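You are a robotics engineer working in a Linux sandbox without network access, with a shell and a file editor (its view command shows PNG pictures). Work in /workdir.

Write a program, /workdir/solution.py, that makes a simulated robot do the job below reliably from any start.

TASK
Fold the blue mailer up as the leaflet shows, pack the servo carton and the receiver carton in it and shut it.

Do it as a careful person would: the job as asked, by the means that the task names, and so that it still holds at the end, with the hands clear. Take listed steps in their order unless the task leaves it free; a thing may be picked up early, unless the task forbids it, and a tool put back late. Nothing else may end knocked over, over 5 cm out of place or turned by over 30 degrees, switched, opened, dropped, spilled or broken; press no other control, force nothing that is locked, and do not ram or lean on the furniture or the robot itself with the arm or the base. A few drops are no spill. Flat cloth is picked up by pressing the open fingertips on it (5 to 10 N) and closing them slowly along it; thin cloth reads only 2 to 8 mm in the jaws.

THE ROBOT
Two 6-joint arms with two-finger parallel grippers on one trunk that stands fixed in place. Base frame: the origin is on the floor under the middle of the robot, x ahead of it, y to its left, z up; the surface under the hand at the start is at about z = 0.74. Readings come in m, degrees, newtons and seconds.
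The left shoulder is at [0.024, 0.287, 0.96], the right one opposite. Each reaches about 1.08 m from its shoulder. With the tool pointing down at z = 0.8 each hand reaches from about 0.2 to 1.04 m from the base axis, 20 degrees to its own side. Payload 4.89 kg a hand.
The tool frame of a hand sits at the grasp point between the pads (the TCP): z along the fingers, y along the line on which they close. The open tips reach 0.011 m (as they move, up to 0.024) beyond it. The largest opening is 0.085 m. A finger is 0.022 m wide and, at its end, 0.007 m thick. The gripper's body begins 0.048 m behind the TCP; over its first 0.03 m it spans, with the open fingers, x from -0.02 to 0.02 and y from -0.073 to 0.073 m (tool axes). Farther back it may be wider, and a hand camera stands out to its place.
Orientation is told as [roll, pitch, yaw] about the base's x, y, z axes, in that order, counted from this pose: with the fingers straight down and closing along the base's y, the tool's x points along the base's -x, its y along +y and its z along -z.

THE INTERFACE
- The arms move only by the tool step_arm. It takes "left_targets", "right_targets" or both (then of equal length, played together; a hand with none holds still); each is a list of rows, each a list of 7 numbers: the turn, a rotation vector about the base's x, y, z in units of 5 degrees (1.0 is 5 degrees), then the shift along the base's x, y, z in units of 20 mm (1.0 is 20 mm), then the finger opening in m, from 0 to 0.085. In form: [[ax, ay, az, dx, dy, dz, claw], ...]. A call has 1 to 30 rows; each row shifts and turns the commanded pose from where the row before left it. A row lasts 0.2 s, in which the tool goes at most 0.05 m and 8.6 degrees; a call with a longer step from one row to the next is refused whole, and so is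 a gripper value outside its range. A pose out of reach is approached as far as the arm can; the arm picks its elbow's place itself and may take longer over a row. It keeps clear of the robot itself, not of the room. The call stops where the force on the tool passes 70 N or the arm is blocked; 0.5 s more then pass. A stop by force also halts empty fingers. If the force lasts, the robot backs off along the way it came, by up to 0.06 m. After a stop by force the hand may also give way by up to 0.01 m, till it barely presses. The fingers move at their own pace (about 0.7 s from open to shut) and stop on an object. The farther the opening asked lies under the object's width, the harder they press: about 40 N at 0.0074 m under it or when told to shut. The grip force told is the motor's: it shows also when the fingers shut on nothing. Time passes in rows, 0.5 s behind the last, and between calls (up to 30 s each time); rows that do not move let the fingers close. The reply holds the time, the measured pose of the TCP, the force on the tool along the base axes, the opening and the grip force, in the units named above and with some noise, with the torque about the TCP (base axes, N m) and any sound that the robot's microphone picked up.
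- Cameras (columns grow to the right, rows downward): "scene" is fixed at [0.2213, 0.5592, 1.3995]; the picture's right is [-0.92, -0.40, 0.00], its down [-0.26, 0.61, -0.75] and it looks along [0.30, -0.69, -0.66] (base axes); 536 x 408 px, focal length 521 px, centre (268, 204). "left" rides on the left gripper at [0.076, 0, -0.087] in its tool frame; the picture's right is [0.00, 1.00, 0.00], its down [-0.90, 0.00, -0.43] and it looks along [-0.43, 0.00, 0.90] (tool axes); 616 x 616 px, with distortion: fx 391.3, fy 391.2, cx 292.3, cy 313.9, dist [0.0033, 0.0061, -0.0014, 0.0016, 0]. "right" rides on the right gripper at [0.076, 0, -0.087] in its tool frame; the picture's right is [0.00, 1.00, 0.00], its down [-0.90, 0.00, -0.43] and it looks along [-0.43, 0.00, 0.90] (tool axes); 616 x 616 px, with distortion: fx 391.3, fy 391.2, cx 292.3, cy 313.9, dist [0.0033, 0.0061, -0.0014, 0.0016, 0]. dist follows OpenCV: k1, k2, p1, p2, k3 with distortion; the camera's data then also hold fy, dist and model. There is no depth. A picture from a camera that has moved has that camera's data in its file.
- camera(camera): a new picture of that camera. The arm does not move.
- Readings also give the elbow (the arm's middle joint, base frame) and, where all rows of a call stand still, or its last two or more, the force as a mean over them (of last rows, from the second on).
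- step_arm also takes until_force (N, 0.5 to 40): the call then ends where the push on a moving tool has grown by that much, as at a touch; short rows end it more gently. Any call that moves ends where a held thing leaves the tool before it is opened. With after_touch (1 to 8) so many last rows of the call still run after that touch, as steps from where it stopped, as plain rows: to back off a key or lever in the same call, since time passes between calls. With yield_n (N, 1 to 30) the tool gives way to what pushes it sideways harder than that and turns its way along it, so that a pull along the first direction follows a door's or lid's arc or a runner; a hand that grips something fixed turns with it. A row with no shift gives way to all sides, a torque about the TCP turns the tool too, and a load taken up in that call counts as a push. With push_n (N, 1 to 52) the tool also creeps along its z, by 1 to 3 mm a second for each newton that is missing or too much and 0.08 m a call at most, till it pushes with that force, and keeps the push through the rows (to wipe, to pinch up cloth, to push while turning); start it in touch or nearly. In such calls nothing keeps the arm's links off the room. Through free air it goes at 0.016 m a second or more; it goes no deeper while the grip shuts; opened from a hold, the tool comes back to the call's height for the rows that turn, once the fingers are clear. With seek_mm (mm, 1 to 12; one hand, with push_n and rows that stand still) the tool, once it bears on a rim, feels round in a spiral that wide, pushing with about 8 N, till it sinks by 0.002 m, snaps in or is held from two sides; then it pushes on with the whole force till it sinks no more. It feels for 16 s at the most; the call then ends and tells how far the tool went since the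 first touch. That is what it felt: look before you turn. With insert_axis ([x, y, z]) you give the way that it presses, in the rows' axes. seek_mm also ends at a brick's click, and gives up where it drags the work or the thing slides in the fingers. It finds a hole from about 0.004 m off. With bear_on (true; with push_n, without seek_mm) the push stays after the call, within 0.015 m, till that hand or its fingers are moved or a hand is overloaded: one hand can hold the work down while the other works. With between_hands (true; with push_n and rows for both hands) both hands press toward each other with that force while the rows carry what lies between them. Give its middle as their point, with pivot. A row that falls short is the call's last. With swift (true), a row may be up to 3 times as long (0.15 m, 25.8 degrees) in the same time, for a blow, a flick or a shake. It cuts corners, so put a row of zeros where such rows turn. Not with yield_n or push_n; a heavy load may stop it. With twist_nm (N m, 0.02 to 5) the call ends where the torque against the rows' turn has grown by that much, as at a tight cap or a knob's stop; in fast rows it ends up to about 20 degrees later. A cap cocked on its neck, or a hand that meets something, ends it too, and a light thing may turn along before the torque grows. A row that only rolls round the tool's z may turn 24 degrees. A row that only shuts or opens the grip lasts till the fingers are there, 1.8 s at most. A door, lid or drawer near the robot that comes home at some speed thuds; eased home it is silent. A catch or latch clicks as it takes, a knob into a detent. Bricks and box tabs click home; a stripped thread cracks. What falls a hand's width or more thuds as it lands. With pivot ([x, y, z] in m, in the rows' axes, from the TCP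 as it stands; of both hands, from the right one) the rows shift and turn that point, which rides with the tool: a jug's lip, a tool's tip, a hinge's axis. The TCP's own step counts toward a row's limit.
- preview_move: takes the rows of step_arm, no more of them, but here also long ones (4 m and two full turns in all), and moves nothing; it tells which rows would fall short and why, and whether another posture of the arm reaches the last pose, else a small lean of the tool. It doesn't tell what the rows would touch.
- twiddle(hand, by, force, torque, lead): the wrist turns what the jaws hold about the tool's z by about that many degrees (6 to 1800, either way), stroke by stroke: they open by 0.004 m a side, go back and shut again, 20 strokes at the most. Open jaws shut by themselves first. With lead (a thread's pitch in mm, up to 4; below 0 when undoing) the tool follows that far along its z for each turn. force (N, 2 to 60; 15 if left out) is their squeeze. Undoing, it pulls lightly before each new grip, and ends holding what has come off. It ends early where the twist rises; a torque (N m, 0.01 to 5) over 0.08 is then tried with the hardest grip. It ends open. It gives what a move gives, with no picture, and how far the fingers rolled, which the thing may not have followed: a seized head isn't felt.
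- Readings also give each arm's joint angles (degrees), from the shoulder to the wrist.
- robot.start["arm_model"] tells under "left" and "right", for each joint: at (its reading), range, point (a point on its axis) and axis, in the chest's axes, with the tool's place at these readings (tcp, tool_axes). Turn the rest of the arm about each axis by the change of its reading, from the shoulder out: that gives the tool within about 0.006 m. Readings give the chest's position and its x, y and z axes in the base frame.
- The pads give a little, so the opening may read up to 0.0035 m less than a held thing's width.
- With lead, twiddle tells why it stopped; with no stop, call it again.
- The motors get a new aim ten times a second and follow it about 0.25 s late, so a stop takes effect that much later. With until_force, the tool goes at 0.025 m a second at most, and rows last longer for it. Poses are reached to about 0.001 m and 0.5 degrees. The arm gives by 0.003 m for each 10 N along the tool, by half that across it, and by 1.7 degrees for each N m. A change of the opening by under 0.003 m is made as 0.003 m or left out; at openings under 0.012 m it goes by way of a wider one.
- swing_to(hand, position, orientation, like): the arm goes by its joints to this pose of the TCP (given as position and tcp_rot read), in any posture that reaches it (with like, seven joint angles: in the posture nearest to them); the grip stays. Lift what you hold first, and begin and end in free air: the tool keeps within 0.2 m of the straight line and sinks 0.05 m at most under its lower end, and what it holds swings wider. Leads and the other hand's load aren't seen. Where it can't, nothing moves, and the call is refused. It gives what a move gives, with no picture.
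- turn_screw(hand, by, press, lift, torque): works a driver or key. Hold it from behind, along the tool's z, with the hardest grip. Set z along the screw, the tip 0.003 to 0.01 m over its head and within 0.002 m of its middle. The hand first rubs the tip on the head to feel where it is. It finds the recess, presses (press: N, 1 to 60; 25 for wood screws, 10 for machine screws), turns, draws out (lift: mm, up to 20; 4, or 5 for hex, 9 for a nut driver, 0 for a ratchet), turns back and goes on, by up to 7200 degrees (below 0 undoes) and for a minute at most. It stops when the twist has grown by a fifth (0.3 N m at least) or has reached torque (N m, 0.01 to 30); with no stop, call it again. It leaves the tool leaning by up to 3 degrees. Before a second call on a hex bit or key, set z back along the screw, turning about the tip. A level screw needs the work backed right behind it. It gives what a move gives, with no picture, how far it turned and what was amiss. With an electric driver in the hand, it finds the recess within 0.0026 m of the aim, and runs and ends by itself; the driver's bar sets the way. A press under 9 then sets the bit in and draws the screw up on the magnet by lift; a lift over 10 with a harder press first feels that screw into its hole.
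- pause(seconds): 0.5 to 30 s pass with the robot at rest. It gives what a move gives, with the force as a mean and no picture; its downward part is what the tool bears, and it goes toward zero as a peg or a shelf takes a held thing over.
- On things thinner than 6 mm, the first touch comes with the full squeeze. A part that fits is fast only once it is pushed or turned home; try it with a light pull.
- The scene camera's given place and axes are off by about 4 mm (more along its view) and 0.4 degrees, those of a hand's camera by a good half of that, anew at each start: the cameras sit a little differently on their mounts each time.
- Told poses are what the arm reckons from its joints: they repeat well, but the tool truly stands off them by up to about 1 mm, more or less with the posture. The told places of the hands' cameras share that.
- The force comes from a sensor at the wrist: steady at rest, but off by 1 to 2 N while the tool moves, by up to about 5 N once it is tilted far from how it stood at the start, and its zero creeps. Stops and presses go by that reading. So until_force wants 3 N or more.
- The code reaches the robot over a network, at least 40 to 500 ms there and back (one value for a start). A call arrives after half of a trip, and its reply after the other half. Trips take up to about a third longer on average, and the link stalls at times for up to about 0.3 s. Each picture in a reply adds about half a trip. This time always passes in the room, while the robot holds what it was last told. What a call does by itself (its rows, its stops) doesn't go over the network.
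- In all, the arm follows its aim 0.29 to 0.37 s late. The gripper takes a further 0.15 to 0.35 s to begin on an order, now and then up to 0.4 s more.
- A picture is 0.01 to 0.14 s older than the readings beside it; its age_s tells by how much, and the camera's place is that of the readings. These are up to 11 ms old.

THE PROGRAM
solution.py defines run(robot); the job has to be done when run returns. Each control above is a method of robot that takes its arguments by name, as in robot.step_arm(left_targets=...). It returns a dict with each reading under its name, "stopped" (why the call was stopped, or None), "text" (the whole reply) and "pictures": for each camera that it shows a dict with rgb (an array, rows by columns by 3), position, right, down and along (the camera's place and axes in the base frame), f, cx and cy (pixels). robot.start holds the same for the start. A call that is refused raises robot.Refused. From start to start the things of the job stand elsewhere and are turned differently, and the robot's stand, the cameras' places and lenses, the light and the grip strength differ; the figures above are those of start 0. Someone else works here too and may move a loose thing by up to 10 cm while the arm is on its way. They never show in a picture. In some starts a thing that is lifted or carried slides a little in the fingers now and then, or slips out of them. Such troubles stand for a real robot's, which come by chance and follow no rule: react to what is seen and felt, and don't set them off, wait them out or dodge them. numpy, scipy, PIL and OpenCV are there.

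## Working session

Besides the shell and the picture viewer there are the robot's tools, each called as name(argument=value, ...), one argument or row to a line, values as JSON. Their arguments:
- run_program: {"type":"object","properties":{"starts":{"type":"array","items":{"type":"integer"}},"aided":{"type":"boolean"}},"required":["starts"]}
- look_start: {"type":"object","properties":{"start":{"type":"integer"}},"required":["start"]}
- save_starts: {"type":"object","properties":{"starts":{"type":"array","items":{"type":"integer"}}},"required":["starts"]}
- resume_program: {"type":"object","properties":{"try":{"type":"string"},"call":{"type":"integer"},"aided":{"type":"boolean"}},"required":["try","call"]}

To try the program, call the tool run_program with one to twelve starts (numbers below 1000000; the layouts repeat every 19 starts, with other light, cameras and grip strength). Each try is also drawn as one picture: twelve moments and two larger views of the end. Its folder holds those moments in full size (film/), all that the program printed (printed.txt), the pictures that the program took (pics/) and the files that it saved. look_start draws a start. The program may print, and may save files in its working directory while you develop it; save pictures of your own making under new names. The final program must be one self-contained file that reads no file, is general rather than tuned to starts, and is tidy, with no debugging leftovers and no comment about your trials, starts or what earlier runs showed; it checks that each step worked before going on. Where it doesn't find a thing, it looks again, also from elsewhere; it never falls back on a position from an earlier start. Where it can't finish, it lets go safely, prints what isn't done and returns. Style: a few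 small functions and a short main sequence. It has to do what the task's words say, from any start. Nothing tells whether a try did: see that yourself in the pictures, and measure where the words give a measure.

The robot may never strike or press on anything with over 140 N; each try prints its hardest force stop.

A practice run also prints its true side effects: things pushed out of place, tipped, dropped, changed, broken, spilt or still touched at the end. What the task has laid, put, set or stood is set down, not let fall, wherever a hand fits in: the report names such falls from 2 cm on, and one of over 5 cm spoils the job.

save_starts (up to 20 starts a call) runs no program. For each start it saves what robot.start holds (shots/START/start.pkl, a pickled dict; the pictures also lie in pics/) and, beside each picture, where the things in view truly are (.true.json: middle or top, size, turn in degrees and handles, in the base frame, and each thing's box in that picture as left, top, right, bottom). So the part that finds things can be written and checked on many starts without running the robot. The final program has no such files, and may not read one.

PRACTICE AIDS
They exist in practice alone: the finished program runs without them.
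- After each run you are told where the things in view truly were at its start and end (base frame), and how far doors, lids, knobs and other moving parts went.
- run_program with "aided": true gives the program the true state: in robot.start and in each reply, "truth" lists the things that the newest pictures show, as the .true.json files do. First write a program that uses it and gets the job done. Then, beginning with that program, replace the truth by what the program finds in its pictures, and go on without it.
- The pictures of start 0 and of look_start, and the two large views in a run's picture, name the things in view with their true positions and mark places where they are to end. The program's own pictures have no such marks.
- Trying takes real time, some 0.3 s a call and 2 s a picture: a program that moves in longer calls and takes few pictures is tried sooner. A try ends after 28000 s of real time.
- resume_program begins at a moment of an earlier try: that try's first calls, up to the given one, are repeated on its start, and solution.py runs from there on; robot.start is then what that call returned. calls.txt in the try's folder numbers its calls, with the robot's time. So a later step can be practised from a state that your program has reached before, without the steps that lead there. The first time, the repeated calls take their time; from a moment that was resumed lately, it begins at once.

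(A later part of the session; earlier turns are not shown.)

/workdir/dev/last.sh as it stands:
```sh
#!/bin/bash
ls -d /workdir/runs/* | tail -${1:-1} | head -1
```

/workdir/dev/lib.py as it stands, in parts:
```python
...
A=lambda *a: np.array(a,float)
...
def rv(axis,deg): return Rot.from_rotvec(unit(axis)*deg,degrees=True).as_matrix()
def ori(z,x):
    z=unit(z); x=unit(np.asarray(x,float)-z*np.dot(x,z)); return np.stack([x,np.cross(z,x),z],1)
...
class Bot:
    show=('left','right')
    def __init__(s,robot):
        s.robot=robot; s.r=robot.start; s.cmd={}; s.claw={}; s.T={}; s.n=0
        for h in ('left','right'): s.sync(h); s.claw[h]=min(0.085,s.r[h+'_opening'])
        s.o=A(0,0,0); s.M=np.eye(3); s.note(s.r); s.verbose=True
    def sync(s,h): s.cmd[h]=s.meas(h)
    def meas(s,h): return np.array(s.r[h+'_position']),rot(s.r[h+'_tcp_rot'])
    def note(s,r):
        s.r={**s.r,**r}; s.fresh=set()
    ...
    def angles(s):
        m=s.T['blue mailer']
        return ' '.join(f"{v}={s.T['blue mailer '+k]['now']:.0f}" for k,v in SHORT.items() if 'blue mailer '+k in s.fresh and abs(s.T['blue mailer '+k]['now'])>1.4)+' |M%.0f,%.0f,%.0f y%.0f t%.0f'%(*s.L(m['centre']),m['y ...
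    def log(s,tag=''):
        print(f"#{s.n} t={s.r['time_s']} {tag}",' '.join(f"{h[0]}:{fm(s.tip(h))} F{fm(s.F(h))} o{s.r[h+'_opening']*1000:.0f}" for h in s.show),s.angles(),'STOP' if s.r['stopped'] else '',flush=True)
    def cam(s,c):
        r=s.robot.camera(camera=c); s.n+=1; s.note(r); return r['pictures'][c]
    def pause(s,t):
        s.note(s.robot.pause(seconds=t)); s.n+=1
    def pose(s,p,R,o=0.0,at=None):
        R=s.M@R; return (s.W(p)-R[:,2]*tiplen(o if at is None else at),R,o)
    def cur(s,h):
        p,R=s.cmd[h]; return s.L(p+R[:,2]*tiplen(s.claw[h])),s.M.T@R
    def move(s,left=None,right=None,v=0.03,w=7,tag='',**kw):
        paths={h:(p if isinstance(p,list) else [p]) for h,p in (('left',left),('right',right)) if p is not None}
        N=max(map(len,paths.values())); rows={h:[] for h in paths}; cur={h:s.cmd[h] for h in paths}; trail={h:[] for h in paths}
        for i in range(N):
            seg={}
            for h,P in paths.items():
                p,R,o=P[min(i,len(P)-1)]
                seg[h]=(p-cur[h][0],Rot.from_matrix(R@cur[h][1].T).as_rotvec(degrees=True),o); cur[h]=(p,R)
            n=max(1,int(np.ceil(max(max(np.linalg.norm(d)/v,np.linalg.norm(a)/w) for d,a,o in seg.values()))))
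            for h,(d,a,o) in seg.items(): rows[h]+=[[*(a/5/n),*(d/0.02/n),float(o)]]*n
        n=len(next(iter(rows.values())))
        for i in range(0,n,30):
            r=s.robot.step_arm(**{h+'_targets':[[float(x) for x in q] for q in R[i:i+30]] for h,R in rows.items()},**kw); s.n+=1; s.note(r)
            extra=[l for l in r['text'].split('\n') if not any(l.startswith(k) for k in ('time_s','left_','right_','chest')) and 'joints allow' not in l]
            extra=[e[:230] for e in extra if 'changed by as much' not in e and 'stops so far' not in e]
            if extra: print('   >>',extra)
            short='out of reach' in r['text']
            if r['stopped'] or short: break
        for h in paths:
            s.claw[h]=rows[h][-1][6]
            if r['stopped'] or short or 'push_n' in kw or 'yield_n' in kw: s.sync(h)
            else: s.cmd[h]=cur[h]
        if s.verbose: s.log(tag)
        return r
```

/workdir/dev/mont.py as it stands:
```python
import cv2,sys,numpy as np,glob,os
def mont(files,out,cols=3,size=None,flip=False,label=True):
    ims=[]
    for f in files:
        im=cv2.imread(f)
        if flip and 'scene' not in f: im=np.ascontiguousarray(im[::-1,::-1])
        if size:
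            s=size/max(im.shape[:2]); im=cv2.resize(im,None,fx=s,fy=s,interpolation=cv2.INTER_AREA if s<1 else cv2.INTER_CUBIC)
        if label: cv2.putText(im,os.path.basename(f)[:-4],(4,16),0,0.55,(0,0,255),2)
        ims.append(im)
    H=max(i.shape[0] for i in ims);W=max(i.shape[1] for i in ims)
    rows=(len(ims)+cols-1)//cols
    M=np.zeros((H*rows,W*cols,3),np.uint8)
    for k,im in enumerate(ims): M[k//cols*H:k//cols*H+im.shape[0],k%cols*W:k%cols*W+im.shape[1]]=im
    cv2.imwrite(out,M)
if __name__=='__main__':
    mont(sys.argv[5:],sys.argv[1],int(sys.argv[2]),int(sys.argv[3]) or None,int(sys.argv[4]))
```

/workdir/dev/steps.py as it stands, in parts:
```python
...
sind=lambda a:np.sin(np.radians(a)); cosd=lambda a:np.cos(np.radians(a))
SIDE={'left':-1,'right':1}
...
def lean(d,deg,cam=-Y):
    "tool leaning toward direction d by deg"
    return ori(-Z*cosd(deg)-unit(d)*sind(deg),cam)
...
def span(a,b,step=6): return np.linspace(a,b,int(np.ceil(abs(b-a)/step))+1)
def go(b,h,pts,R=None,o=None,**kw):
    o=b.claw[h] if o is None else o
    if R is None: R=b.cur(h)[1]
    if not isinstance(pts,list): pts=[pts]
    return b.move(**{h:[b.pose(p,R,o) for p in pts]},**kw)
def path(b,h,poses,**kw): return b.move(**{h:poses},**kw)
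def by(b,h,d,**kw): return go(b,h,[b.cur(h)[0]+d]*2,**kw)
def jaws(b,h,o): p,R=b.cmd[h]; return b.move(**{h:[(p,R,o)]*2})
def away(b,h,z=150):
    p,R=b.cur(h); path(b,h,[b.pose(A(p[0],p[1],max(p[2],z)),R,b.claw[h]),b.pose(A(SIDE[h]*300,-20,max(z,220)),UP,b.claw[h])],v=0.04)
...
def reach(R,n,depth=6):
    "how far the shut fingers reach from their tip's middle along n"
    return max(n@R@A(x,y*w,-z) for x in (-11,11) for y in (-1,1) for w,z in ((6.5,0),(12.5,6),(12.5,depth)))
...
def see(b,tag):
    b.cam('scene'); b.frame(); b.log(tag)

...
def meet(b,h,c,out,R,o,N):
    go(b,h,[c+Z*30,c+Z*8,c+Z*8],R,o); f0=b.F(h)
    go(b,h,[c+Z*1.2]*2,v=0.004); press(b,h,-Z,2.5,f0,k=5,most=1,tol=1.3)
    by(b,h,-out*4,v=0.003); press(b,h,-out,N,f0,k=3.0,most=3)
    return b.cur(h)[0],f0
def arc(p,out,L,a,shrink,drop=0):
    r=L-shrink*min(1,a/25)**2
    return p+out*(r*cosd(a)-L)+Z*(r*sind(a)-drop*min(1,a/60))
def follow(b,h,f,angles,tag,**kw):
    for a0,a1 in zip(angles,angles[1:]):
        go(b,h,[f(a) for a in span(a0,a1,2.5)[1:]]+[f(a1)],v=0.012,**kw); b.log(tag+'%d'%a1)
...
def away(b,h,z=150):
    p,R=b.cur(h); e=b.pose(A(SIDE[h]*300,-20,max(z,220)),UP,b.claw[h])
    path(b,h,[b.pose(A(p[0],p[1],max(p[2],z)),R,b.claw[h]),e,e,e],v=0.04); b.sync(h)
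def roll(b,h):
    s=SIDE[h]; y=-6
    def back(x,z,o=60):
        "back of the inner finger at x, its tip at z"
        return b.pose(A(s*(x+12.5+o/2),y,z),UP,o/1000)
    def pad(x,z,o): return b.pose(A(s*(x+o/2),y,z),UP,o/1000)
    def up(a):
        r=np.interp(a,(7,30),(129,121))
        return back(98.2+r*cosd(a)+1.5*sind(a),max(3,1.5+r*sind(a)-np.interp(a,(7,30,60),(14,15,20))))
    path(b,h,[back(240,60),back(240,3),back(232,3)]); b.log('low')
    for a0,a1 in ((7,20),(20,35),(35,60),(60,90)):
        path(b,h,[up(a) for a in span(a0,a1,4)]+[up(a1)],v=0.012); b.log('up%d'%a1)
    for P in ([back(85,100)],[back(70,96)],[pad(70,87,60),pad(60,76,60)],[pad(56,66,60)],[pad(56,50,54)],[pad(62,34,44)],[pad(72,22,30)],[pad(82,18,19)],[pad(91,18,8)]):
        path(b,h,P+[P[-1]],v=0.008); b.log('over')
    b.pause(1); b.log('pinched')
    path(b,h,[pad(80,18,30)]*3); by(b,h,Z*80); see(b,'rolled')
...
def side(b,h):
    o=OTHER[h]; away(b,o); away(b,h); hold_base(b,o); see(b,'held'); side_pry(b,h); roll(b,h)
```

```bash
cd /workdir; d=$(sh dev/last.sh); echo $d; cat $d/log.txt; tail -2 $d/calls.txt
```

```text
/workdir/runs/037_start1
#1 t=337.9 start r:(30.0,-6.4,5.3) F(0.3,-2.5,31.4) o0 F=88 B=88 Lfe=90 Lbe=90 Lout=90 Ltop=81 Lin=98 Rfe=90 Rbe=86 |M0,0,1 y-89 t0 
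#7 t=354.9 held r:(300.0,-21.3,206.9) F(0.1,-0.1,-0.2) o0 F=88 B=88 Lfe=90 Lbe=90 Lout=90 Ltop=81 Lin=98 Rfe=90 Rbe=86 |M0,0,1 y-89 t0 
#15 t=369.5 pry35 r:(154.7,-0.3,70.6) F(0.6,-0.0,-0.3) o85 F=88 B=88 Lfe=90 Lbe=90 Lout=90 Ltop=81 Lin=98 Rfe=90 Rbe=86 Rtop=7 |M0,1,1 y-89 t0 
#18 t=375.5 let go r:(179.1,-1.0,111.2) F(0.3,-0.0,-0.5) o85 F=88 B=88 Lfe=90 Lbe=90 Lout=90 Ltop=81 Lin=98 Rfe=90 Rtop=7 |M0,1,1 y-89 t0 
#20 t=384.6 up r:(89.7,-3.3,76.6) F(0.7,-0.2,0.3) o60 F=88 B=88 Lfe=90 Lbe=90 Lout=90 Ltop=81 Lin=98 Rfe=90 Rbe=86 |M0,1,1 y-89 t0 
#21 t=386.8 over r:(84.1,-3.1,35.3) F(0.0,0.0,0.3) o44 F=88 B=88 Lfe=90 Lbe=90 Lout=90 Ltop=81 Lin=98 Rfe=90 Rbe=86 Rtop=8 |M0,1,1 y-89 t0 
#22 t=388.3 over r:(86.9,-3.3,24.4) F(0.0,0.0,0.2) o30 F=88 B=88 Lfe=90 Lbe=90 Lout=90 Ltop=81 Lin=98 Rfe=90 Rbe=86 Rtop=8 |M0,1,1 y-89 t0 
#23 t=390.2 over r:(91.7,-3.5,22.9) F(-0.0,-0.2,0.1) o19 F=88 B=88 Lfe=90 Lbe=90 Lout=90 Ltop=81 Lin=98 Rfe=90 Rbe=86 Rtop=8 |M0,1,1 y-89 t0 
#24 t=391.4 over r:(94.9,-3.4,23.1) F(-0.2,-0.3,0.4) o8 F=88 B=88 Lfe=90 Lbe=90 Lout=90 Ltop=81 Lin=98 Rfe=90 Rbe=88 Rtop=8 |M0,1,1 y-89 t0 
#25 t=393.3 pinched r:(94.9,-2.9,22.7) F(1.1,0.5,0.4) o3 F=88 B=88 Lfe=90 Lbe=90 Lout=90 Ltop=81 Lin=98 Rfe=91 Rbe=91 Rtop=8 |M0,1,1 y-89 t0 
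#26 t=394.7 down r:(94.6,-2.9,22.4) F(1.3,-0.3,8.3) o3 F=88 B=88 Lfe=90 Lbe=90 Lout=90 Ltop=81 Lin=98 Rfe=91 Rbe=91 Rtop=8 |M0,1,1 y-89 t0 
#27 t=396.1 down r:(94.6,-2.9,22.2) F(0.7,-3.6,17.5) o3 F=88 B=88 Lfe=90 Lbe=90 Lout=90 Ltop=81 Lin=98 Rfe=91 Rbe=91 Rtop=8 |M0,1,1 y-89 t0 
#28 t=397.6 down r:(94.4,-2.3,19.7) F(1.3,-3.6,19.7) o3 F=91 B=90 Lfe=90 Lbe=90 Lout=90 Ltop=81 Lin=98 Rfe=91 Rbe=91 Rtop=8 |M0,1,1 y-89 t0 
#29 t=399.0 down r:(94.2,-2.1,19.2) F(1.8,-5.1,28.5) o3 F=91 B=91 Lfe=90 Lbe=90 Lout=90 Ltop=81 Lin=98 Rfe=91 Rbe=91 Rtop=8 |M0,2,1 y-89 t0 
#31 t=403.4 open r:(94.2,-2.2,19.6) F(-0.1,-0.1,0.4) o30 F=91 B=90 Lfe=90 Lbe=90 Lout=90 Ltop=81 Lin=98 Rfe=90 Rbe=86 Rtop=8 |M0,2,1 y-89 t0 
#34 t=411.5 end r:(299.9,-20.5,220.5) F(-0.5,-0.1,-0.3) o30 Lfe=90 Lbe=90 Lout=90 Ltop=81 Lin=98 Rfe=90 Rbe=86 Rtop=8 |M0,0,1 y-89 t0 
161 411.7 s camera
162 412.0 s camera
```

View /workdir/dev/m.png

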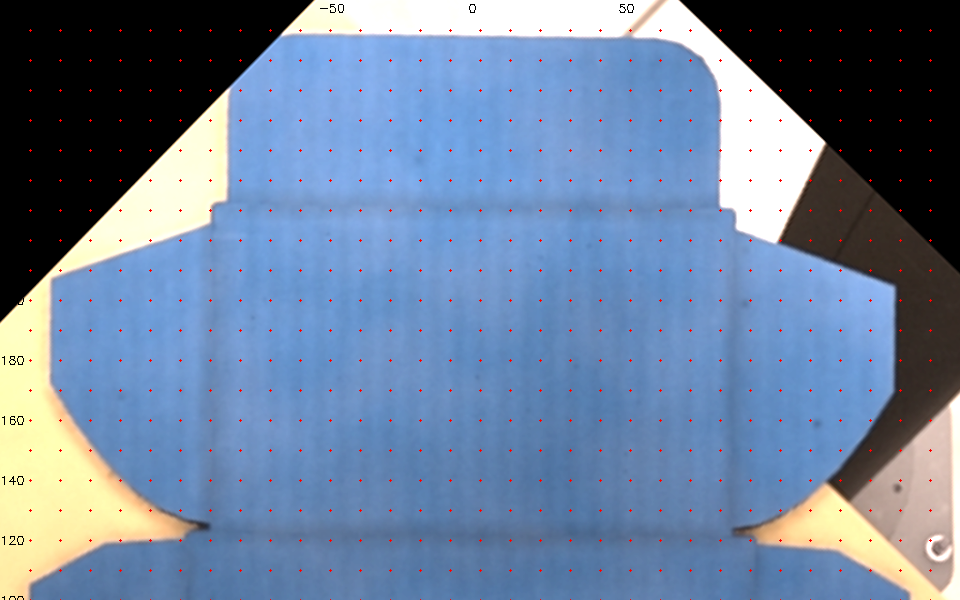

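```bash
cd /workdir; cat >> dev/steps.py <<'E'
def side_pry(b,h):
    out=SIDE[h]*X; R=lean(out,3,-Y); c=out*(228+4-42.5)
    go(b,h,c+Z*120,R,0.085)
    for N,shrink,upto in ((7,8,(0,25)),(5,12,(0,20,36))):
        p,f0=meet(b,h,c,out,R,0.085,N); b.log('met')
        follow(b,h,lambda a:arc(p,out,129.8,a,shrink),upto,'pry'); b.pause(2)
        go(b,h,[arc(p,out,129.8,a,shrink)+out*(upto[-1]-a)*0.6 for a in span(upto[-1],12)],v=0.012); b.log('let go')
E
cat > solution.py <<'E'
import sys; sys.path.insert(0,'/workdir/dev')
from steps import *
def run(robot):
    b=Bot(robot); b.verbose=False; b.show=('right',); see(b,'start')
    side(b,'right'); by(b,'right',Z*100); away(b,'left'); away(b,'right'); see(b,'end'); b.cam('right')
E
sed -i 's/path(b,h,\[back(240,60),back(240,3),back(232,3)\])/path(b,h,[back(245,30),back(240,3),back(232,3)])/' dev/steps.py
```

```text
(no output)
```

resume_program(
  try="036_start1",
  call=127,
  aided=true,
)

```text
start 1: the program ran to its end; ended at 446 s after 58 calls; force stops 0; side effects: none; picture: runs/038_start1/film.png
truly, at the start (base frame, m): blue mailer middle [0.58, -0.047, 0.741], turned -93.0 degrees; servo carton middle [0.626, 0.366, 0.749], turned -173.0 degrees; blue mailer inside top [0.584, -0.047, 0.743], turned -93.0 degrees; receiver carton middle [0.716, -0.247, 0.748], turned 23.0 degrees; blue mailer right inner wall middle [0.568, -0.245, 0.741], turned to 0.0 degrees (shut 90.0, open 0.0); blue mailer right wall top middle [0.57, -0.211, 0.741], turned to 0.0 degrees (shut 90.0, open 0.0); blue mailer right outer wall middle [0.572, -0.176, 0.741], turned to -0.0 degrees (shut 90.0, open 0.0); blue mailer right back ear middle [0.66, -0.172, 0.741], turned to 0.0 degrees (shut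 90.0, open 0.0); blue mailer right front ear middle [0.487, -0.161, 0.741], turned to -0.0 degrees (shut 90.0, open 0.0); blue mailer left inner wall middle [0.592, 0.152, 0.741], turned to 0.0 degrees (shut 90.0, open 0.0); blue mailer right lid wing middle [0.748, -0.167, 0.741], turned to 0.0 degrees (shut 90.0, open 0.0); blue mailer left wall top middle [0.59, 0.118, 0.741], turned to 0.0 degrees (shut 90.0, open 0.0); blue mailer back wall middle [0.668, -0.052, 0.741], turned to -0.0 degrees (shut 90.0, open 0.0); blue mailer left outer wall middle [0.588, 0.083, 0.741], turned to -0.0 degrees (shut 90.0, open 0.0); blue mailer front wall middle [0.493, -0.041, 0.741], turned to 0.0 degrees (shut 90.0, open 0.0); blue mailer left front ear middle [0.501, 0.078, 0.741], turned to -0.0 degrees (shut 90.0, open 0.0)
truly, at the end (base frame, m): blue mailer middle [0.565, 0.022, 0.741], turned -89.0 degrees; servo carton middle [0.626, 0.366, 0.749], turned -173.0 degrees; blue mailer inside top [0.569, 0.022, 0.743], turned -89.0 degrees; receiver carton middle [0.716, -0.247, 0.748], turned 23.0 degrees; blue mailer left lid wing middle [0.62, 0.133, 0.86], turned to 0.8 degrees (shut 90.0, open 0.0); blue mailer right lid wing middle [0.625, -0.087, 0.86], turned to 0.1 degrees (shut 90.0, open 0.0); blue mailer left wall top middle [0.563, 0.117, 0.805], turned to 81.1 degrees (shut 90.0, open 0.0); blue mailer right wall top middle [0.567, -0.073, 0.805], turned to 82.1 degrees (shut 90.0, open 0.0); blue mailer left outer wall middle [0.563, 0.12, 0.773], turned to 89.6 degrees (shut 90.0, open 0.0); blue mailer right outer wall middle [0.567, -0.077, 0.773], turned to 89.6 degrees (shut 90.0, open 0.0); blue mailer left front ear middle [0.531, 0.116, 0.772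], turned to 89.5 degrees (shut 90.0, open 0.0); blue mailer left inner wall middle [0.563, 0.113, 0.775], turned to 98.2 degrees (shut 90.0, open 0.0); blue mailer right inner wall middle [0.567, -0.069, 0.774], turned to 97.2 degrees (shut 90.0, open 0.0); blue mailer lid middle [0.623, 0.023, 0.859], turned to 0.5 degrees (shut 90.0, open 0.0); blue mailer front wall middle [0.508, 0.021, 0.773], turned to 89.2 degrees (shut 90.0, open 0.0); blue mailer back wall middle [0.622, 0.023, 0.773], turned to 89.1 degrees (shut 90.0, open 0.0)
truly, parts that move: blue mailer right inner wall turns from 90 (shut) to 0 (open) degrees: 0 at the start, 0 to 97.2 on the way, 97.2 at the end; blue mailer right wall top turns from 90 (shut) to 0 (open) degrees: 0 at the start, 0 to 82.1 on the way, 82.1 at the end; blue mailer right outer wall turns from 90 (shut) to 0 (open) degrees: -0 at the start, -0 to 90.4 on the way, 89.6 at the end; blue mailer right back ear turns from 90 (shut) to 0 (open) degrees: 0 at the start, 0 to 90 on the way, 89.5 at the end; blue mailer right front ear turns from 90 (shut) to 0 (open) degrees: -0 at the start, -0 to 90 on the way, 89.5 at the end; blue mailer left inner wall turns from 90 (shut) to 0 (open) degrees: 0 at the start, 0 to 98.2 on the way, 98.2 at the end; blue mailer right lid wing turns from 90 (shut) to 0 (open) degrees: 0 at the start, 0 to 0.1 on the way, 0.1 at the end; blue mailer left wall top turns from 90 (shut) to 0 (open) degrees: 0 at the start, 0 to 81.1 on the way, 81.1 at the end
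```

```bash
cd /workdir; d=$(sh dev/last.sh); echo $d; sed 's/Lfe=90 Lbe=90 Lout=90 Ltop=81 Lin=98//' $d/log.txt; tail -2 $d/calls.txt
```

```text
/workdir/runs/038_start1
#1 t=337.9 start r:(30.0,-6.4,5.3) F(0.3,-2.5,31.4) o0 F=88 B=88  Rfe=90 Rbe=86 |M0,0,1 y-89 t0 
#7 t=355.0 held r:(300.4,-21.5,206.7) F(-0.2,-0.4,0.1) o0 F=88 B=88  Rfe=90 Rbe=86 |M0,0,1 y-89 t0 
#25 t=379.4 met r:(186.3,0.2,1.7) F(6.0,0.4,4.4) o86 F=88 B=88  Rfe=90 Rbe=86 |M0,1,1 y-89 t0 
#26 t=382.4 pry25 r:(166.8,0.0,52.1) F(4.4,-0.3,1.0) o85 F=88 B=88  Rfe=90 Rbe=86 Rout=3 |M0,1,1 y-89 t0 
#28 t=386.9 let go r:(188.3,-0.6,26.9) F(-0.2,-0.1,-0.2) o85 F=88 B=88  Rfe=90 Rbe=86 |M0,1,1 y-89 t0 
#36 t=397.5 met r:(184.0,-0.4,2.0) F(4.9,-1.0,0.9) o85 F=88 B=88  Rfe=90 Rbe=86 |M0,1,1 y-89 t0 
#37 t=400.1 pry20 r:(168.2,-0.3,44.2) F(2.8,0.8,-0.3) o85 F=88 B=88  Rfe=90 Rbe=86 Rout=10 |M0,1,1 y-89 t0 
#38 t=402.6 pry36 r:(148.6,-0.5,71.0) F(2.3,0.3,-0.2) o85 F=88 B=88  Rfe=90 Rbe=86 Rout=21 |M0,1,1 y-89 t0 
#40 t=407.9 let go r:(191.7,-0.3,28.4) F(0.2,0.1,0.3) o85 F=88 B=88  Rfe=90 Rbe=86 Rout=7 |M0,2,1 y-89 t0 
#42 t=416.8 up r:(91.0,-2.6,77.0) F(1.8,-0.3,1.6) o61 F=88 B=88  Rfe=90 Rbe=90 Rout=90 |M0,2,1 y-89 t0 
#43 t=419.0 over r:(84.4,-2.8,35.1) F(-0.8,0.0,1.8) o44 F=88 B=88  Rfe=90 Rbe=89 Rout=88 |M0,2,1 y-89 t0 
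#44 t=420.4 over r:(87.2,-2.7,25.5) F(-1.8,0.3,2.0) o30 F=88 B=88  Rfe=89 Rbe=89 Rout=89 |M0,2,1 y-89 t0 
#45 t=422.3 over r:(89.8,-3.1,22.8) F(-6.6,0.3,0.3) o22 F=88 B=88  Rfe=89 Rbe=89 Rout=89 |M0,2,1 y-89 t0 
#46 t=424.3 over r:(95.6,-2.6,23.8) F(1.4,-1.5,5.1) o10 F=88 B=88  Rfe=90 Rbe=90 Rout=90 |M1,2,1 y-89 t0 
#47 t=425.9 pinched r:(95.9,-2.5,23.7) F(2.8,-2.8,6.7) o9 F=88 B=88  Rfe=90 Rbe=90 Rout=90 |M1,2,1 y-89 t0 
#48 t=427.4 down r:(95.9,-2.4,23.6) F(2.0,-3.8,10.4) o9 F=88 B=88  Rfe=90 Rbe=90 Rout=90 |M1,2,1 y-89 t0 
#49 t=428.8 down r:(95.9,-2.3,23.6) F(3.2,-5.2,23.2) o9 F=88 B=88  Rfe=90 Rbe=90 Rout=90 |M1,2,1 y-89 t0 
#50 t=430.3 down r:(95.8,-2.3,23.4) F(3.6,-5.9,28.4) o9 F=88 B=88  Rfe=90 Rbe=90 Rout=90 |M1,2,1 y-89 t0 
   >> ['heard: click, click']
#51 t=431.7 down r:(95.6,-2.3,22.4) F(4.5,-8.5,37.1) o10 F=89 B=89  Rfe=90 Rbe=90 Rout=90 |M1,2,1 y-89 t0 
#53 t=436.1 open r:(95.6,-2.1,23.5) F(0.2,-0.4,-0.1) o30 F=89 B=89  Rfe=90 Rbe=90 Rout=90 |M1,2,1 y-89 t0 
#57 t=445.5 end r:(300.5,-19.7,220.1) F(-0.1,-0.2,0.0) o30 F=89 B=89  Rfe=90 Rbe=90 Rout=90 Rin=97 |M0,0,1 y-89 t0 
184 445.7 s camera
185 446.0 s camera
```

```bash
cd /workdir; cat >> dev/steps.py <<'E'
def hold_wall(b,h):
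    R=lean(-Y,30,-Y); p=A(SIDE[h]*95,-15,42)
    path(b,h,[b.pose(p-R[:,2]*d,R,0.04,at=0) for d in (110,0,0)]); jaws(b,h,0); by(b,h,-Z*2)
def let_wall(b,h):
    jaws(b,h,0.04); R=b.cur(h)[1]; by(b,h,-R[:,2]*100); away(b,h)
def tuck(b,h,turn=100):
    s=SIDE[h]
    def f(a,o=0.0,back=0):
        phi=np.interp(a,(0,60),(0,10)); H=A(0,56.5+109.8*sind(phi),64.3+109.8*cosd(phi)); Q=rv(X,a)
        R=lean(s*X,45,s*X)
        return b.pose(H+Q@(A(s*50,0,22)-R[:,2]*back),Q@R,o,at=0)
    path(b,h,[f(0,0.06,90),f(0,0.06),f(0,0.06)]); jaws(b,h,0); b.log('grasped')
    for a0,a1 in ((0,50),(50,turn)): path(b,h,[f(a) for a in span(a0,a1)]); b.log('tuck%d'%a1)
    b.pause(5); path(b,h,[f(a) for a in span(turn,62)]); jaws(b,h,0.04); path(b,h,[f(62,0.04,90)]); b.log('tuck done')
def wing(b,h,over=170):
    s=SIDE[h]
    def f(a,z=120):
        d=A(s*cosd(a),-sind(a),0); n=A(-s*sind(a),-cosd(a),0)
        tilt=np.interp(a,(0,170),(10,-25))
        R=ori(-(s*X*sind(65)+Z*cosd(65)+Y*np.tan(np.radians(tilt))),-Y)
        return b.pose(A(s*87,56.5,z)+42*d-n*(1.5+reach(R,n)),R,0)
    p,R,o=f(-25); path(b,h,[(p+b.M@A(s*0.1,-0.04,0.08),R,0),(p+b.M@X*s*0.05,R,0),(p,R,0)])
    for a0,a1 in ((-25,45),(45,90),(90,135),(135,over)): path(b,h,[f(a) for a in span(a0,a1,8)]+[f(a1)],v=0.012); b.log('wing%d'%a1)
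    b.pause(5); b.log(); path(b,h,[f(a) for a in span(over,70,8)],v=0.012); by(b,h,s*X*70); b.log('wing done')
E
python - <<'E'
s=open('/workdir/dev/lib.py').read()
s=s.replace("if 'blue mailer '+k in s.fresh and abs","if v not in s.hide and 'blue mailer '+k in s.fresh and abs").replace("    show=('left','right')","    show=('left','right'); hide=()")
open('/workdir/dev/lib.py','w').write(s)
E
cat > solution.py <<'E'
import sys; sys.path.insert(0,'/workdir/dev')
from steps import *
def run(robot):
    b=Bot(robot); b.verbose=False; b.hide=[s+k for s in 'LR' for k in ('fe','be','out','top','in')]; b.show=('right',); see(b,'start')
    hold_wall(b,'left'); see(b,'held'); tuck(b,'right'); away(b,'right'); wing(b,'right'); away(b,'right'); let_wall(b,'left'); see(b,'swap')
    b.show=('left',); hold_wall(b,'right'); wing(b,'left'); away(b,'left'); let_wall(b,'right'); see(b,'end')
E
```

```text
(no output)
```

resume_program(
  try="038_start1",
  call=185,
  aided=true,
)

```text
start 1: the program ran to its end; ended at 560 s after 43 calls; force stops 0; side effects: none; picture: runs/039_start1/film.png
truly, at the start (base frame, m): blue mailer middle [0.58, -0.047, 0.741], turned -93.0 degrees; servo carton middle [0.626, 0.366, 0.749], turned -173.0 degrees; blue mailer inside top [0.584, -0.047, 0.743], turned -93.0 degrees; receiver carton middle [0.716, -0.247, 0.748], turned 23.0 degrees; blue mailer right inner wall middle [0.568, -0.245, 0.741], turned to 0.0 degrees (shut 90.0, open 0.0); blue mailer right wall top middle [0.57, -0.211, 0.741], turned to 0.0 degrees (shut 90.0, open 0.0); blue mailer right outer wall middle [0.572, -0.176, 0.741], turned to -0.0 degrees (shut 90.0, open 0.0); blue mailer right back ear middle [0.66, -0.172, 0.741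], turned to 0.0 degrees (shut 90.0, open 0.0); blue mailer right front ear middle [0.487, -0.161, 0.741], turned to -0.0 degrees (shut 90.0, open 0.0); blue mailer left inner wall middle [0.592, 0.152, 0.741], turned to 0.0 degrees (shut 90.0, open 0.0); blue mailer right lid wing middle [0.748, -0.167, 0.741], turned to 0.0 degrees (shut 90.0, open 0.0); blue mailer left wall top middle [0.59, 0.118, 0.741], turned to 0.0 degrees (shut 90.0, open 0.0); blue mailer back wall middle [0.668, -0.052, 0.741], turned to -0.0 degrees (shut 90.0, open 0.0); blue mailer left outer wall middle [0.588, 0.083, 0.741], turned to -0.0 degrees (shut 90.0, open 0.0); blue mailer front wall middle [0.493, -0.041, 0.741], turned to 0.0 degrees (shut 90.0, open 0.0); blue mailer left front ear middle [0.501, 0.078, 0.741], turned to -0.0 degrees (shut 90.0, open 0.0)
truly, at the end (base frame, m): blue mailer middle [0.568, 0.022, 0.741], turned -88.0 degrees; servo carton middle [0.626, 0.366, 0.749], turned -173.0 degrees; blue mailer inside top [0.572, 0.022, 0.743], turned -88.0 degrees; receiver carton middle [0.716, -0.247, 0.748], turned 23.0 degrees; blue mailer right lid wing middle [0.607, -0.063, 0.861], turned to 91.5 degrees (shut 90.0, open 0.0); blue mailer left wall top middle [0.565, 0.117, 0.805], turned to 80.8 degrees (shut 90.0, open 0.0); blue mailer right wall top middle [0.572, -0.074, 0.805], turned to 82.1 degrees (shut 90.0, open 0.0); blue mailer left outer wall middle [0.565, 0.12, 0.773], turned to 89.6 degrees (shut 90.0, open 0.0); blue mailer right outer wall middle [0.572, -0.077, 0.773], turned to 89.6 degrees (shut 90.0, open 0.0); blue mailer left front ear middle [0.533, 0.116, 0.772], turned to 89.5 degrees (shut 90.0, open 0.0); blue mailer left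 inner wall middle [0.565, 0.113, 0.775], turned to 98.5 degrees (shut 90.0, open 0.0); blue mailer right inner wall middle [0.572, -0.07, 0.774], turned to 97.2 degrees (shut 90.0, open 0.0); blue mailer lid middle [0.627, 0.024, 0.859], turned to -1.3 degrees (shut 90.0, open 0.0); blue mailer front wall middle [0.512, 0.02, 0.773], turned to 89.5 degrees (shut 90.0, open 0.0); blue mailer back wall middle [0.625, 0.024, 0.773], turned to 89.4 degrees (shut 90.0, open 0.0)
truly, parts that move: blue mailer right inner wall turns from 90 (shut) to 0 (open) degrees: 0 at the start, 0 to 98.1 on the way, 97.2 at the end; blue mailer right wall top turns from 90 (shut) to 0 (open) degrees: 0 at the start, 0 to 82.4 on the way, 82.1 at the end; blue mailer right outer wall turns from 90 (shut) to 0 (open) degrees: -0 at the start, -0 to 90.4 on the way, 89.6 at the end; blue mailer right back ear turns from 90 (shut) to 0 (open) degrees: 0 at the start, 0 to 90 on the way, 89.5 at the end; blue mailer right front ear turns from 90 (shut) to 0 (open) degrees: -0 at the start, -0 to 90 on the way, 89.5 at the end; blue mailer left inner wall turns from 90 (shut) to 0 (open) degrees: 0 at the start, 0 to 99.3 on the way, 98.5 at the end; blue mailer right lid wing turns from 90 (shut) to 0 (open) degrees: 0 at the start, 0 to 155.7 on the way, 91.5 at the end; blue mailer left wall top turns from 90 (shut) to 0 (open) degrees: 0 at the start, 0 to 81.5 on the way, 80.8 at the end
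```

```bash
cd /workdir; d=$(sh dev/last.sh); echo $d; cat $d/log.txt; tail -2 $d/calls.txt
```

```text
/workdir/runs/039_start1
#1 t=446.0 start r:(300.3,-20.0,219.8) F(0.1,-0.3,-0.1) o30 F=89 B=89 |M0,0,1 y-89 t0 
#5 t=453.1 held r:(300.3,-20.1,219.9) F(0.2,-0.0,0.2) o30 F=89 B=89 |M0,0,2 y-89 t0 
#7 t=460.4 grasped r:(50.5,55.7,196.2) F(0.0,0.9,-1.7) o3 F=89 B=90 |M0,0,2 y-89 t0 
#8 t=463.2 tuck50 r:(50.0,54.0,188.1) F(-0.5,0.2,-0.8) o3 F=89 B=88 lid=-4 tuck=55 |M0,1,2 y-88 t0 
   >> ['the right forearm leant on something, up to 58 N', 'stopped in row 10 (right hand): the arm was blocked (forearm on something outside); the commanded pose is now the measured one']
#9 t=466.0 tuck100 r:(49.9,51.8,173.3) F(-0.4,1.4,-1.9) o3 F=89 B=87 lid=-4 tuck=97 |M1,3,2 y-88 t0 STOP
   >> ['the right forearm leant on something, up to 55 N', 'hardest press of base, trunk or arm so far: 53 N', 'stopped in row 2 (right hand): the arm was blocked (forearm on something outside); the commanded pose is now the measured one']
   >> ['the right forearm leant on something, up to 19 N', 'hardest press of base, trunk or arm so far: 53 N']
   >> ['hardest press of base, trunk or arm so far: 53 N']
#13 t=476.5 tuck done r:(114.8,-1.3,213.0) F(0.5,3.1,-2.4) o40 F=89 B=89 tuck=56 |M1,4,3 y-88 t0 
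   >> ['hardest press of base, trunk or arm so far: 53 N']
   >> ['hardest press of base, trunk or arm so far: 53 N']
   >> ['hardest press of base, trunk or arm so far: 53 N']
#16 t=489.7 wing45 r:(125.3,35.4,120.6) F(0.6,4.3,-2.7) o0 F=89 B=91 lid=6 Rwing=33 |M2,2,4 y-90 t1 
   >> ['hardest press of base, trunk or arm so far: 53 N']
#17 t=492.2 wing90 r:(93.5,14.6,120.8) F(1.3,3.3,-2.3) o0 F=89 B=91 lid=5 Rwing=87 |M2,2,5 y-89 t1 
   >> ['hardest press of base, trunk or arm so far: 53 N']
#18 t=494.6 wing135 r:(64.0,20.4,121.0) F(1.6,1.5,-1.3) o0 F=89 tuck=56 Rwing=129 |M1,4,4 y-88 t1 
   >> ['hardest press of base, trunk or arm so far: 53 N']
#19 t=496.9 wing170 r:(48.1,37.6,120.8) F(1.7,1.7,-2.2) o0 F=89 lid=-3 tuck=56 Rwing=156 |M1,4,4 y-88 t1 
#20 t=502.5  r:(48.1,37.6,120.7) F(1.2,1.9,-2.2) o0 F=89 lid=-3 tuck=56 Rwing=156 |M1,4,4 y-88 t1 
   >> ['hardest press of base, trunk or arm so far: 53 N']
   >> ['hardest press of base, trunk or arm so far: 53 N']
#22 t=507.8 wing done r:(179.1,19.3,120.3) F(-0.9,2.2,-2.3) o0 F=89 B=90 Rwing=92 |M2,4,3 y-89 t0 
   >> ['hardest press of base, trunk or arm so far: 53 N']
   >> ['hardest press of base, trunk or arm so far: 53 N']
   >> ['hardest press of base, trunk or arm so far: 53 N']
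   >> ['hardest press of base, trunk or arm so far: 53 N']
#27 t=517.4 swap r:(298.5,-27.7,220.7) F(-0.3,-0.2,0.0) o0 F=90 B=90 Rwing=92 |M0,0,1 y-88 t0 
   >> ['hardest press of base, trunk or arm so far: 53 N']
   >> ['hardest press of base, trunk or arm so far: 53 N']
   >> ['hardest press of base, trunk or arm so far: 53 N']
   >> ['hardest press of base, trunk or arm so far: 53 N']
   >> ['hardest press of base, trunk or arm so far: 53 N']
#32 t=531.3 wing45 l:(-125.3,35.4,119.7) F(-2.1,1.3,0.0) o0 F=90 B=91 lid=6 Lwing=30 Rwing=92 |M-1,-2,3 y-87 t1 
   >> ['hardest press of base, trunk or arm so far: 53 N']
#33 t=533.7 wing90 l:(-93.4,14.5,120.2) F(-1.8,-0.2,0.4) o0 F=90 B=91 lid=4 Lwing=86 Rwing=92 |M-1,-1,3 y-87 t1 
   >> ['hardest press of base, trunk or arm so far: 53 N']
#34 t=536.2 wing135 l:(-63.5,20.1,120.4) F(-2.2,-1.1,0.2) o0 F=90 B=91 Lwing=132 Rwing=92 |M0,0,3 y-88 t1 
   >> ['hardest press of base, trunk or arm so far: 53 N']
#35 t=538.4 wing170 l:(-47.4,37.6,119.8) F(-1.5,-2.1,0.3) o0 F=90 B=90 lid=-4 Lwing=159 Rwing=92 |M0,1,2 y-88 t0 
#36 t=544.1  l:(-47.4,37.7,119.8) F(-1.1,-1.9,0.4) o0 F=90 B=89 lid=-4 Lwing=159 Rwing=92 |M0,1,2 y-88 t0 
   >> ['hardest press of base, trunk or arm so far: 53 N']
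   >> ['hardest press of base, trunk or arm so far: 53 N']
#38 t=549.4 wing done l:(-178.9,19.7,119.8) F(0.1,-0.0,0.3) o0 F=90 B=89 Lwing=93 Rwing=92 |M0,1,1 y-88 t0 
   >> ['hardest press of base, trunk or arm so far: 53 N']
   >> ['hardest press of base, trunk or arm so far: 53 N']
   >> ['hardest press of base, trunk or arm so far: 53 N']
   >> ['hardest press of base, trunk or arm so far: 53 N']
#43 t=559.1 end l:(-298.6,-20.1,219.9) F(-0.5,0.0,-0.6) o0 F=90 B=89 Rwing=92 |M0,0,1 y-88 t0 
227 559.1 s step_arm
228 559.4 s camera
```

```bash
cd /workdir; cat >> dev/steps.py <<'E'
def backstop(b,h):
    s=SIDE[h]; R=lean(A(s,1,0),55,A(-s,-1,0)); p=A(0,58+reach(R,-Y)+0.5,30)
    path(b,h,[b.pose(q,R,0) for q in (A(s*200,0,230),A(s*160,130,130),p+A(s*20,30,10),p,p)])
def shut(b,h):
    def ridge(phi): return A(0,56.5-109.8*sind(phi),64.3+109.8*cosd(phi))
    def front(p,tilt,o=60):
        R=lean(-Y,tilt,SIDE[h]*X); return b.pose(p+A(0,cosd(tilt),sind(tilt))*o/2,R,o/1000)
    def rear(p,tilt,o): return front(p-A(0,cosd(tilt),sind(tilt))*o,tilt,o)
    def on_tuck(phi,tau,tilt,r=42):
        a=phi+tau; n=A(0,cosd(a),sind(a))
        return front(ridge(phi)+r*A(0,-sind(a),cosd(a))+n*(1.5+7*max(0,sind(90+tilt-a))),tilt)
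    p,R,o=on_tuck(0,40,0,36); path(b,h,[(p+A(-0.05,0,0.08),R,o),(p+A(0,0,0.03),R,o),(p,R,o)])
    K=[(0,40,0,36),(0,55,0,36),(5,75,0,38),(10,92,0,41),(25,98,8,42),(40,104,15,42),(52,109,20,42),(58,111,20,42)]
    for k0,k1 in zip(K,K[1:]):
        path(b,h,[on_tuck(*(A(*k0)+(A(*k1)-A(*k0))*t)) for t in (0.25,0.5,0.75,1,1)],v=0.012); b.log(str(k1))
    for P in (front(A(0,-47,76),14),front(A(0,-49,71),8),rear(A(0,5,75),3,85),rear(A(0,-20,70),0,85),rear(A(0,-30,66),0,85),rear(A(0,-30,63),0,85)):
        path(b,h,[P,P],v=0.008); b.log('down')
    b.pause(5); b.log(); by(b,h,Z*40,v=0.005); b.log('off'); b.pause(10); b.log()
E
sed -i "s/and 'stops so far' not in e\]/and 'stops so far' not in e and 'hardest press' not in e]/" dev/lib.py
cat > solution.py <<'E'
import sys; sys.path.insert(0,'/workdir/dev')
from steps import *
def run(robot):
    b=Bot(robot); b.verbose=False; b.hide=[s+k for s in 'LR' for k in ('fe','be','out','top','in')]; b.show=('right','left'); see(b,'start')
    b.cam('left'); b.cam('right')
    backstop(b,'left'); b.log('stop'); shut(b,'right'); by(b,'left',A(-30,30,20)); away(b,'left'); away(b,'right'); see(b,'end')
E
```

```text
(no output)
```

resume_program(
  try="039_start1",
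  call=228,
  aided=true,
)

```text
start 1: the program ran to its end; ended at 622 s after 25 calls; force stops 0; side effects: none; picture: runs/040_start1/film.png
truly, at the start (base frame, m): blue mailer middle [0.58, -0.047, 0.741], turned -93.0 degrees; servo carton middle [0.626, 0.366, 0.749], turned -173.0 degrees; blue mailer inside top [0.584, -0.047, 0.743], turned -93.0 degrees; receiver carton middle [0.716, -0.247, 0.748], turned 23.0 degrees; blue mailer right inner wall middle [0.568, -0.245, 0.741], turned to 0.0 degrees (shut 90.0, open 0.0); blue mailer right wall top middle [0.57, -0.211, 0.741], turned to 0.0 degrees (shut 90.0, open 0.0); blue mailer right outer wall middle [0.572, -0.176, 0.741], turned to -0.0 degrees (shut 90.0, open 0.0); blue mailer right back ear middle [0.66, -0.172, 0.741], turned to 0.0 degrees (shut 90.0, open 0.0); blue mailer right front ear middle [0.487, -0.161, 0.741], turned to -0.0 degrees (shut 90.0, open 0.0); blue mailer left inner wall middle [0.592, 0.152, 0.741], turned to 0.0 degrees (shut 90.0, open 0.0); blue mailer right lid wing middle [0.748, -0.167, 0.741], turned to 0.0 degrees (shut 90.0, open 0.0); blue mailer left wall top middle [0.59, 0.118, 0.741], turned to 0.0 degrees (shut 90.0, open 0.0); blue mailer back wall middle [0.668, -0.052, 0.741], turned to -0.0 degrees (shut 90.0, open 0.0); blue mailer left outer wall middle [0.588, 0.083, 0.741], turned to -0.0 degrees (shut 90.0, open 0.0); blue mailer front wall middle [0.493, -0.041, 0.741], turned to 0.0 degrees (shut 90.0, open 0.0); blue mailer left front ear middle [0.501, 0.078, 0.741], turned to -0.0 degrees (shut 90.0, open 0.0)
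truly, at the end (base frame, m): blue mailer middle [0.535, 0.02, 0.741], turned -88.0 degrees; servo carton middle [0.626, 0.366, 0.749], turned -173.0 degrees; receiver carton middle [0.716, -0.247, 0.748], turned 23.0 degrees; blue mailer right wall top middle [0.538, -0.075, 0.805], turned to 82.1 degrees (shut 90.0, open 0.0); blue mailer left wall top middle [0.531, 0.115, 0.805], turned to 80.8 degrees (shut 90.0, open 0.0); blue mailer right outer wall middle [0.539, -0.078, 0.773], turned to 89.6 degrees (shut 90.0, open 0.0); blue mailer right inner wall middle [0.538, -0.071, 0.774], turned to 97.1 degrees (shut 90.0, open 0.0); blue mailer right lid wing middle [0.539, -0.066, 0.779], turned to 91.4 degrees (shut 90.0, open 0.0); blue mailer left outer wall middle [0.531, 0.119, 0.773], turned to 89.6 degrees (shut 90.0, open 0.0); blue mailer left inner wall middle [0.532, 0.112, 0.775], turned to 98.5 degrees (shut 90.0, open 0.0); blue mailer left lid wing middle [0.533, 0.106, 0.779], turned to 93.3 degrees (shut 90.0, open 0.0); blue mailer lid middle [0.535, 0.02, 0.802], turned to 91.2 degrees (shut 90.0, open 0.0); blue mailer back wall middle [0.591, 0.022, 0.773], turned to 91.2 degrees (shut 90.0, open 0.0); blue mailer front wall middle [0.478, 0.018, 0.773], turned to 89.2 degrees (shut 90.0, open 0.0)
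truly, parts that move: blue mailer right inner wall turns from 90 (shut) to 0 (open) degrees: 0 at the start, 0 to 98.1 on the way, 97.1 at the end; blue mailer right wall top turns from 90 (shut) to 0 (open) degrees: 0 at the start, 0 to 82.4 on the way, 82.1 at the end; blue mailer right outer wall turns from 90 (shut) to 0 (open) degrees: -0 at the start, -0 to 90.4 on the way, 89.6 at the end; blue mailer right back ear turns from 90 (shut) to 0 (open) degrees: 0 at the start, 0 to 0 on the way, 0 at the end; blue mailer right front ear turns from 90 (shut) to 0 (open) degrees: -0 at the start, -0 to -0 on the way, -0 at the end; blue mailer left inner wall turns from 90 (shut) to 0 (open) degrees: 0 at the start, 0 to 99.3 on the way, 98.5 at the end; blue mailer right lid wing turns from 90 (shut) to 0 (open) degrees: 0 at the start, 0 to 155.7 on the way, 91.4 at the end; blue mailer left wall top turns from 90 (shut) to 0 (open) degrees: 0 at the start, 0 to 81.5 on the way, 80.8 at the end
```

```bash
cd /workdir; d=$(sh dev/last.sh); echo $d; cat $d/log.txt; tail -2 $d/calls.txt
```

```text
/workdir/runs/040_start1
#1 t=559.4 start r:(300.5,-21.1,220.8) F(-0.0,-0.2,0.0) o40 l:(-298.4,-20.2,220.1) F(-0.5,0.1,-0.6) o0 F=90 B=89 Lwing=93 Rwing=92 |M0,0,1 y-88 t0 
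#4 t=566.4 stop r:(300.4,-20.7,220.6) F(0.5,-0.5,0.1) o40 l:(0.7,68.3,29.4) F(-0.9,0.0,0.0) o0 F=90 B=89 Lwing=93 Rwing=92 |M0,0,1 y-88 t0 
#6 t=572.7 (0, 55, 0, 36) r:(0.8,60.4,198.3) F(-0.1,0.2,-0.1) o60 l:(0.5,68.2,29.4) F(-0.5,-0.4,0.0) o0 F=90 B=89 Lwing=93 Rwing=92 |M0,0,1 y-88 t0 
#7 t=574.5 (5, 75, 0, 38) r:(0.6,39.8,182.6) F(0.6,0.2,1.3) o60 l:(0.5,68.2,29.4) F(-0.6,-0.2,0.0) o0 F=90 B=91 lid=6 Lwing=93 Rwing=92 |M1,-0,1 y-88 t0 
#8 t=576.4 (10, 92, 0, 41) r:(0.6,27.2,165.2) F(0.0,0.3,2.7) o60 l:(0.5,68.2,29.4) F(-0.8,-0.4,0.1) o0 F=90 B=91 lid=11 Lwing=93 Rwing=92 |M1,-0,1 y-88 t0 
#9 t=578.2 (25, 98, 8, 42) r:(0.3,3.4,147.0) F(-0.9,0.0,2.8) o61 l:(0.5,68.2,29.4) F(-0.6,-0.3,0.2) o0 F=90 B=91 lid=27 Lwing=93 Rwing=92 |M0,0,1 y-88 t0 
#10 t=580.1 (40, 104, 15, 42) r:(0.1,-11.3,123.8) F(-0.2,-0.8,2.9) o61 l:(0.5,68.3,29.5) F(-0.8,0.1,0.1) o0 F=90 B=91 lid=41 Lwing=93 Rwing=91 |M0,4,1 y-88 t0 
#11 t=581.9 (52, 109, 20, 42) r:(0.2,-18.4,102.7) F(1.2,-1.8,2.4) o61 l:(0.4,68.6,29.6) F(-0.8,1.3,0.4) o0 F=90 B=91 lid=54 Lwing=93 Rwing=91 |M0,4,1 y-88 t0 
#12 t=583.7 (58, 111, 20, 42) r:(0.3,-18.3,92.0) F(-0.3,-2.8,2.6) o61 l:(0.4,68.8,29.7) F(-0.5,1.8,0.8) o0 F=90 B=91 lid=59 Lwing=93 Rwing=91 |M0,5,1 y-88 t0 
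#13 t=585.9 down r:(0.8,-17.7,84.1) F(0.6,-1.3,3.5) o60 l:(0.4,68.7,29.6) F(-1.0,1.7,0.4) o0 F=90 B=91 lid=60 Lwing=93 Rwing=91 |M0,4,1 y-88 t0 
#14 t=587.1 down r:(0.4,-18.6,77.3) F(0.3,-0.7,6.3) o60 l:(0.4,68.6,29.5) F(-1.2,1.4,-0.1) o0 F=89 B=91 lid=70 Lwing=93 Rwing=91 |M0,4,1 y-88 t0 
#15 t=588.8 down r:(0.3,-36.7,73.1) F(-0.7,1.4,3.0) o85 l:(0.5,68.2,29.4) F(-1.3,-0.6,0.5) o0 F=89 B=91 lid=76 Lwing=93 Rwing=91 |M-0,-1,1 y-88 t0 
#16 t=590.6 down r:(0.3,-61.9,70.1) F(0.2,1.2,2.6) o85 l:(0.6,68.2,29.4) F(-1.2,-0.4,0.2) o0 F=89 B=91 lid=83 Lwing=93 Rwing=91 |M0,-24,1 y-88 t0 
#17 t=592.0 down r:(0.2,-71.5,65.9) F(-0.1,1.4,3.0) o85 l:(0.6,68.2,29.4) F(-1.0,-0.6,0.5) o0 F=89 B=91 lid=88 Lwing=93 Rwing=91 |M1,-33,1 y-88 t0 
#18 t=593.2 down r:(0.4,-72.2,63.0) F(0.3,-0.0,4.6) o85 l:(0.6,68.2,29.5) F(-1.1,-0.6,0.3) o0 F=89 B=91 lid=91 Lwing=93 Rwing=91 |M1,-33,1 y-88 t0 
#19 t=598.9  r:(0.4,-72.2,63.0) F(0.2,0.3,4.5) o85 l:(0.6,68.2,29.5) F(-1.3,-0.5,0.2) o0 F=89 B=91 lid=91 Lwing=93 Rwing=91 |M1,-33,1 y-88 t0 
#20 t=601.8 off r:(0.0,-72.5,101.3) F(-0.2,0.0,-0.5) o85 l:(0.6,68.3,29.4) F(-1.1,-0.5,0.1) o0 F=89 B=91 lid=91 Lwing=93 Rwing=91 |M1,-33,1 y-88 t0 
#21 t=612.5  r:(0.0,-72.5,101.3) F(-0.1,0.2,-0.6) o85 l:(0.5,68.3,29.4) F(-1.2,-0.7,0.2) o0 F=89 B=91 lid=91 Lwing=93 Rwing=91 |M1,-33,1 y-88 t0 
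#25 t=622.0 end r:(299.6,12.6,218.7) F(-0.3,-0.4,-0.2) o85 l:(-300.5,13.0,219.4) F(-0.6,0.6,-0.2) o0 F=89 B=91 lid=91 Lwing=93 Rwing=91 |M0,0,1 y-88 t0 
252 622.0 s step_arm
253 622.2 s camera
```

```bash
cd /workdir; d=$(sh dev/last.sh); ls $d/film $d/pics; python dev/mont.py dev/m.png 3 520 0 $d/film/0[3-8]*.png $d/film/1[01]*.png $(ls $d/pics/*scene.png | tail -1)
```

```text
/workdir/runs/040_start1/film:
00_446s.png
01_472s.png
02_497s.png
03_524s.png
04_553s.png
05_559s.png
06_559s.png
07_560s.png
08_591s.png
09_622s.png
10_622s.png
11_622s.png

/workdir/runs/040_start1/pics:
278_scene.json
278_scene.png
279_scene.json
279_scene.png
280_left.json
280_left.png
281_right.json
281_right.png
305_scene.json
305_scene.png
```

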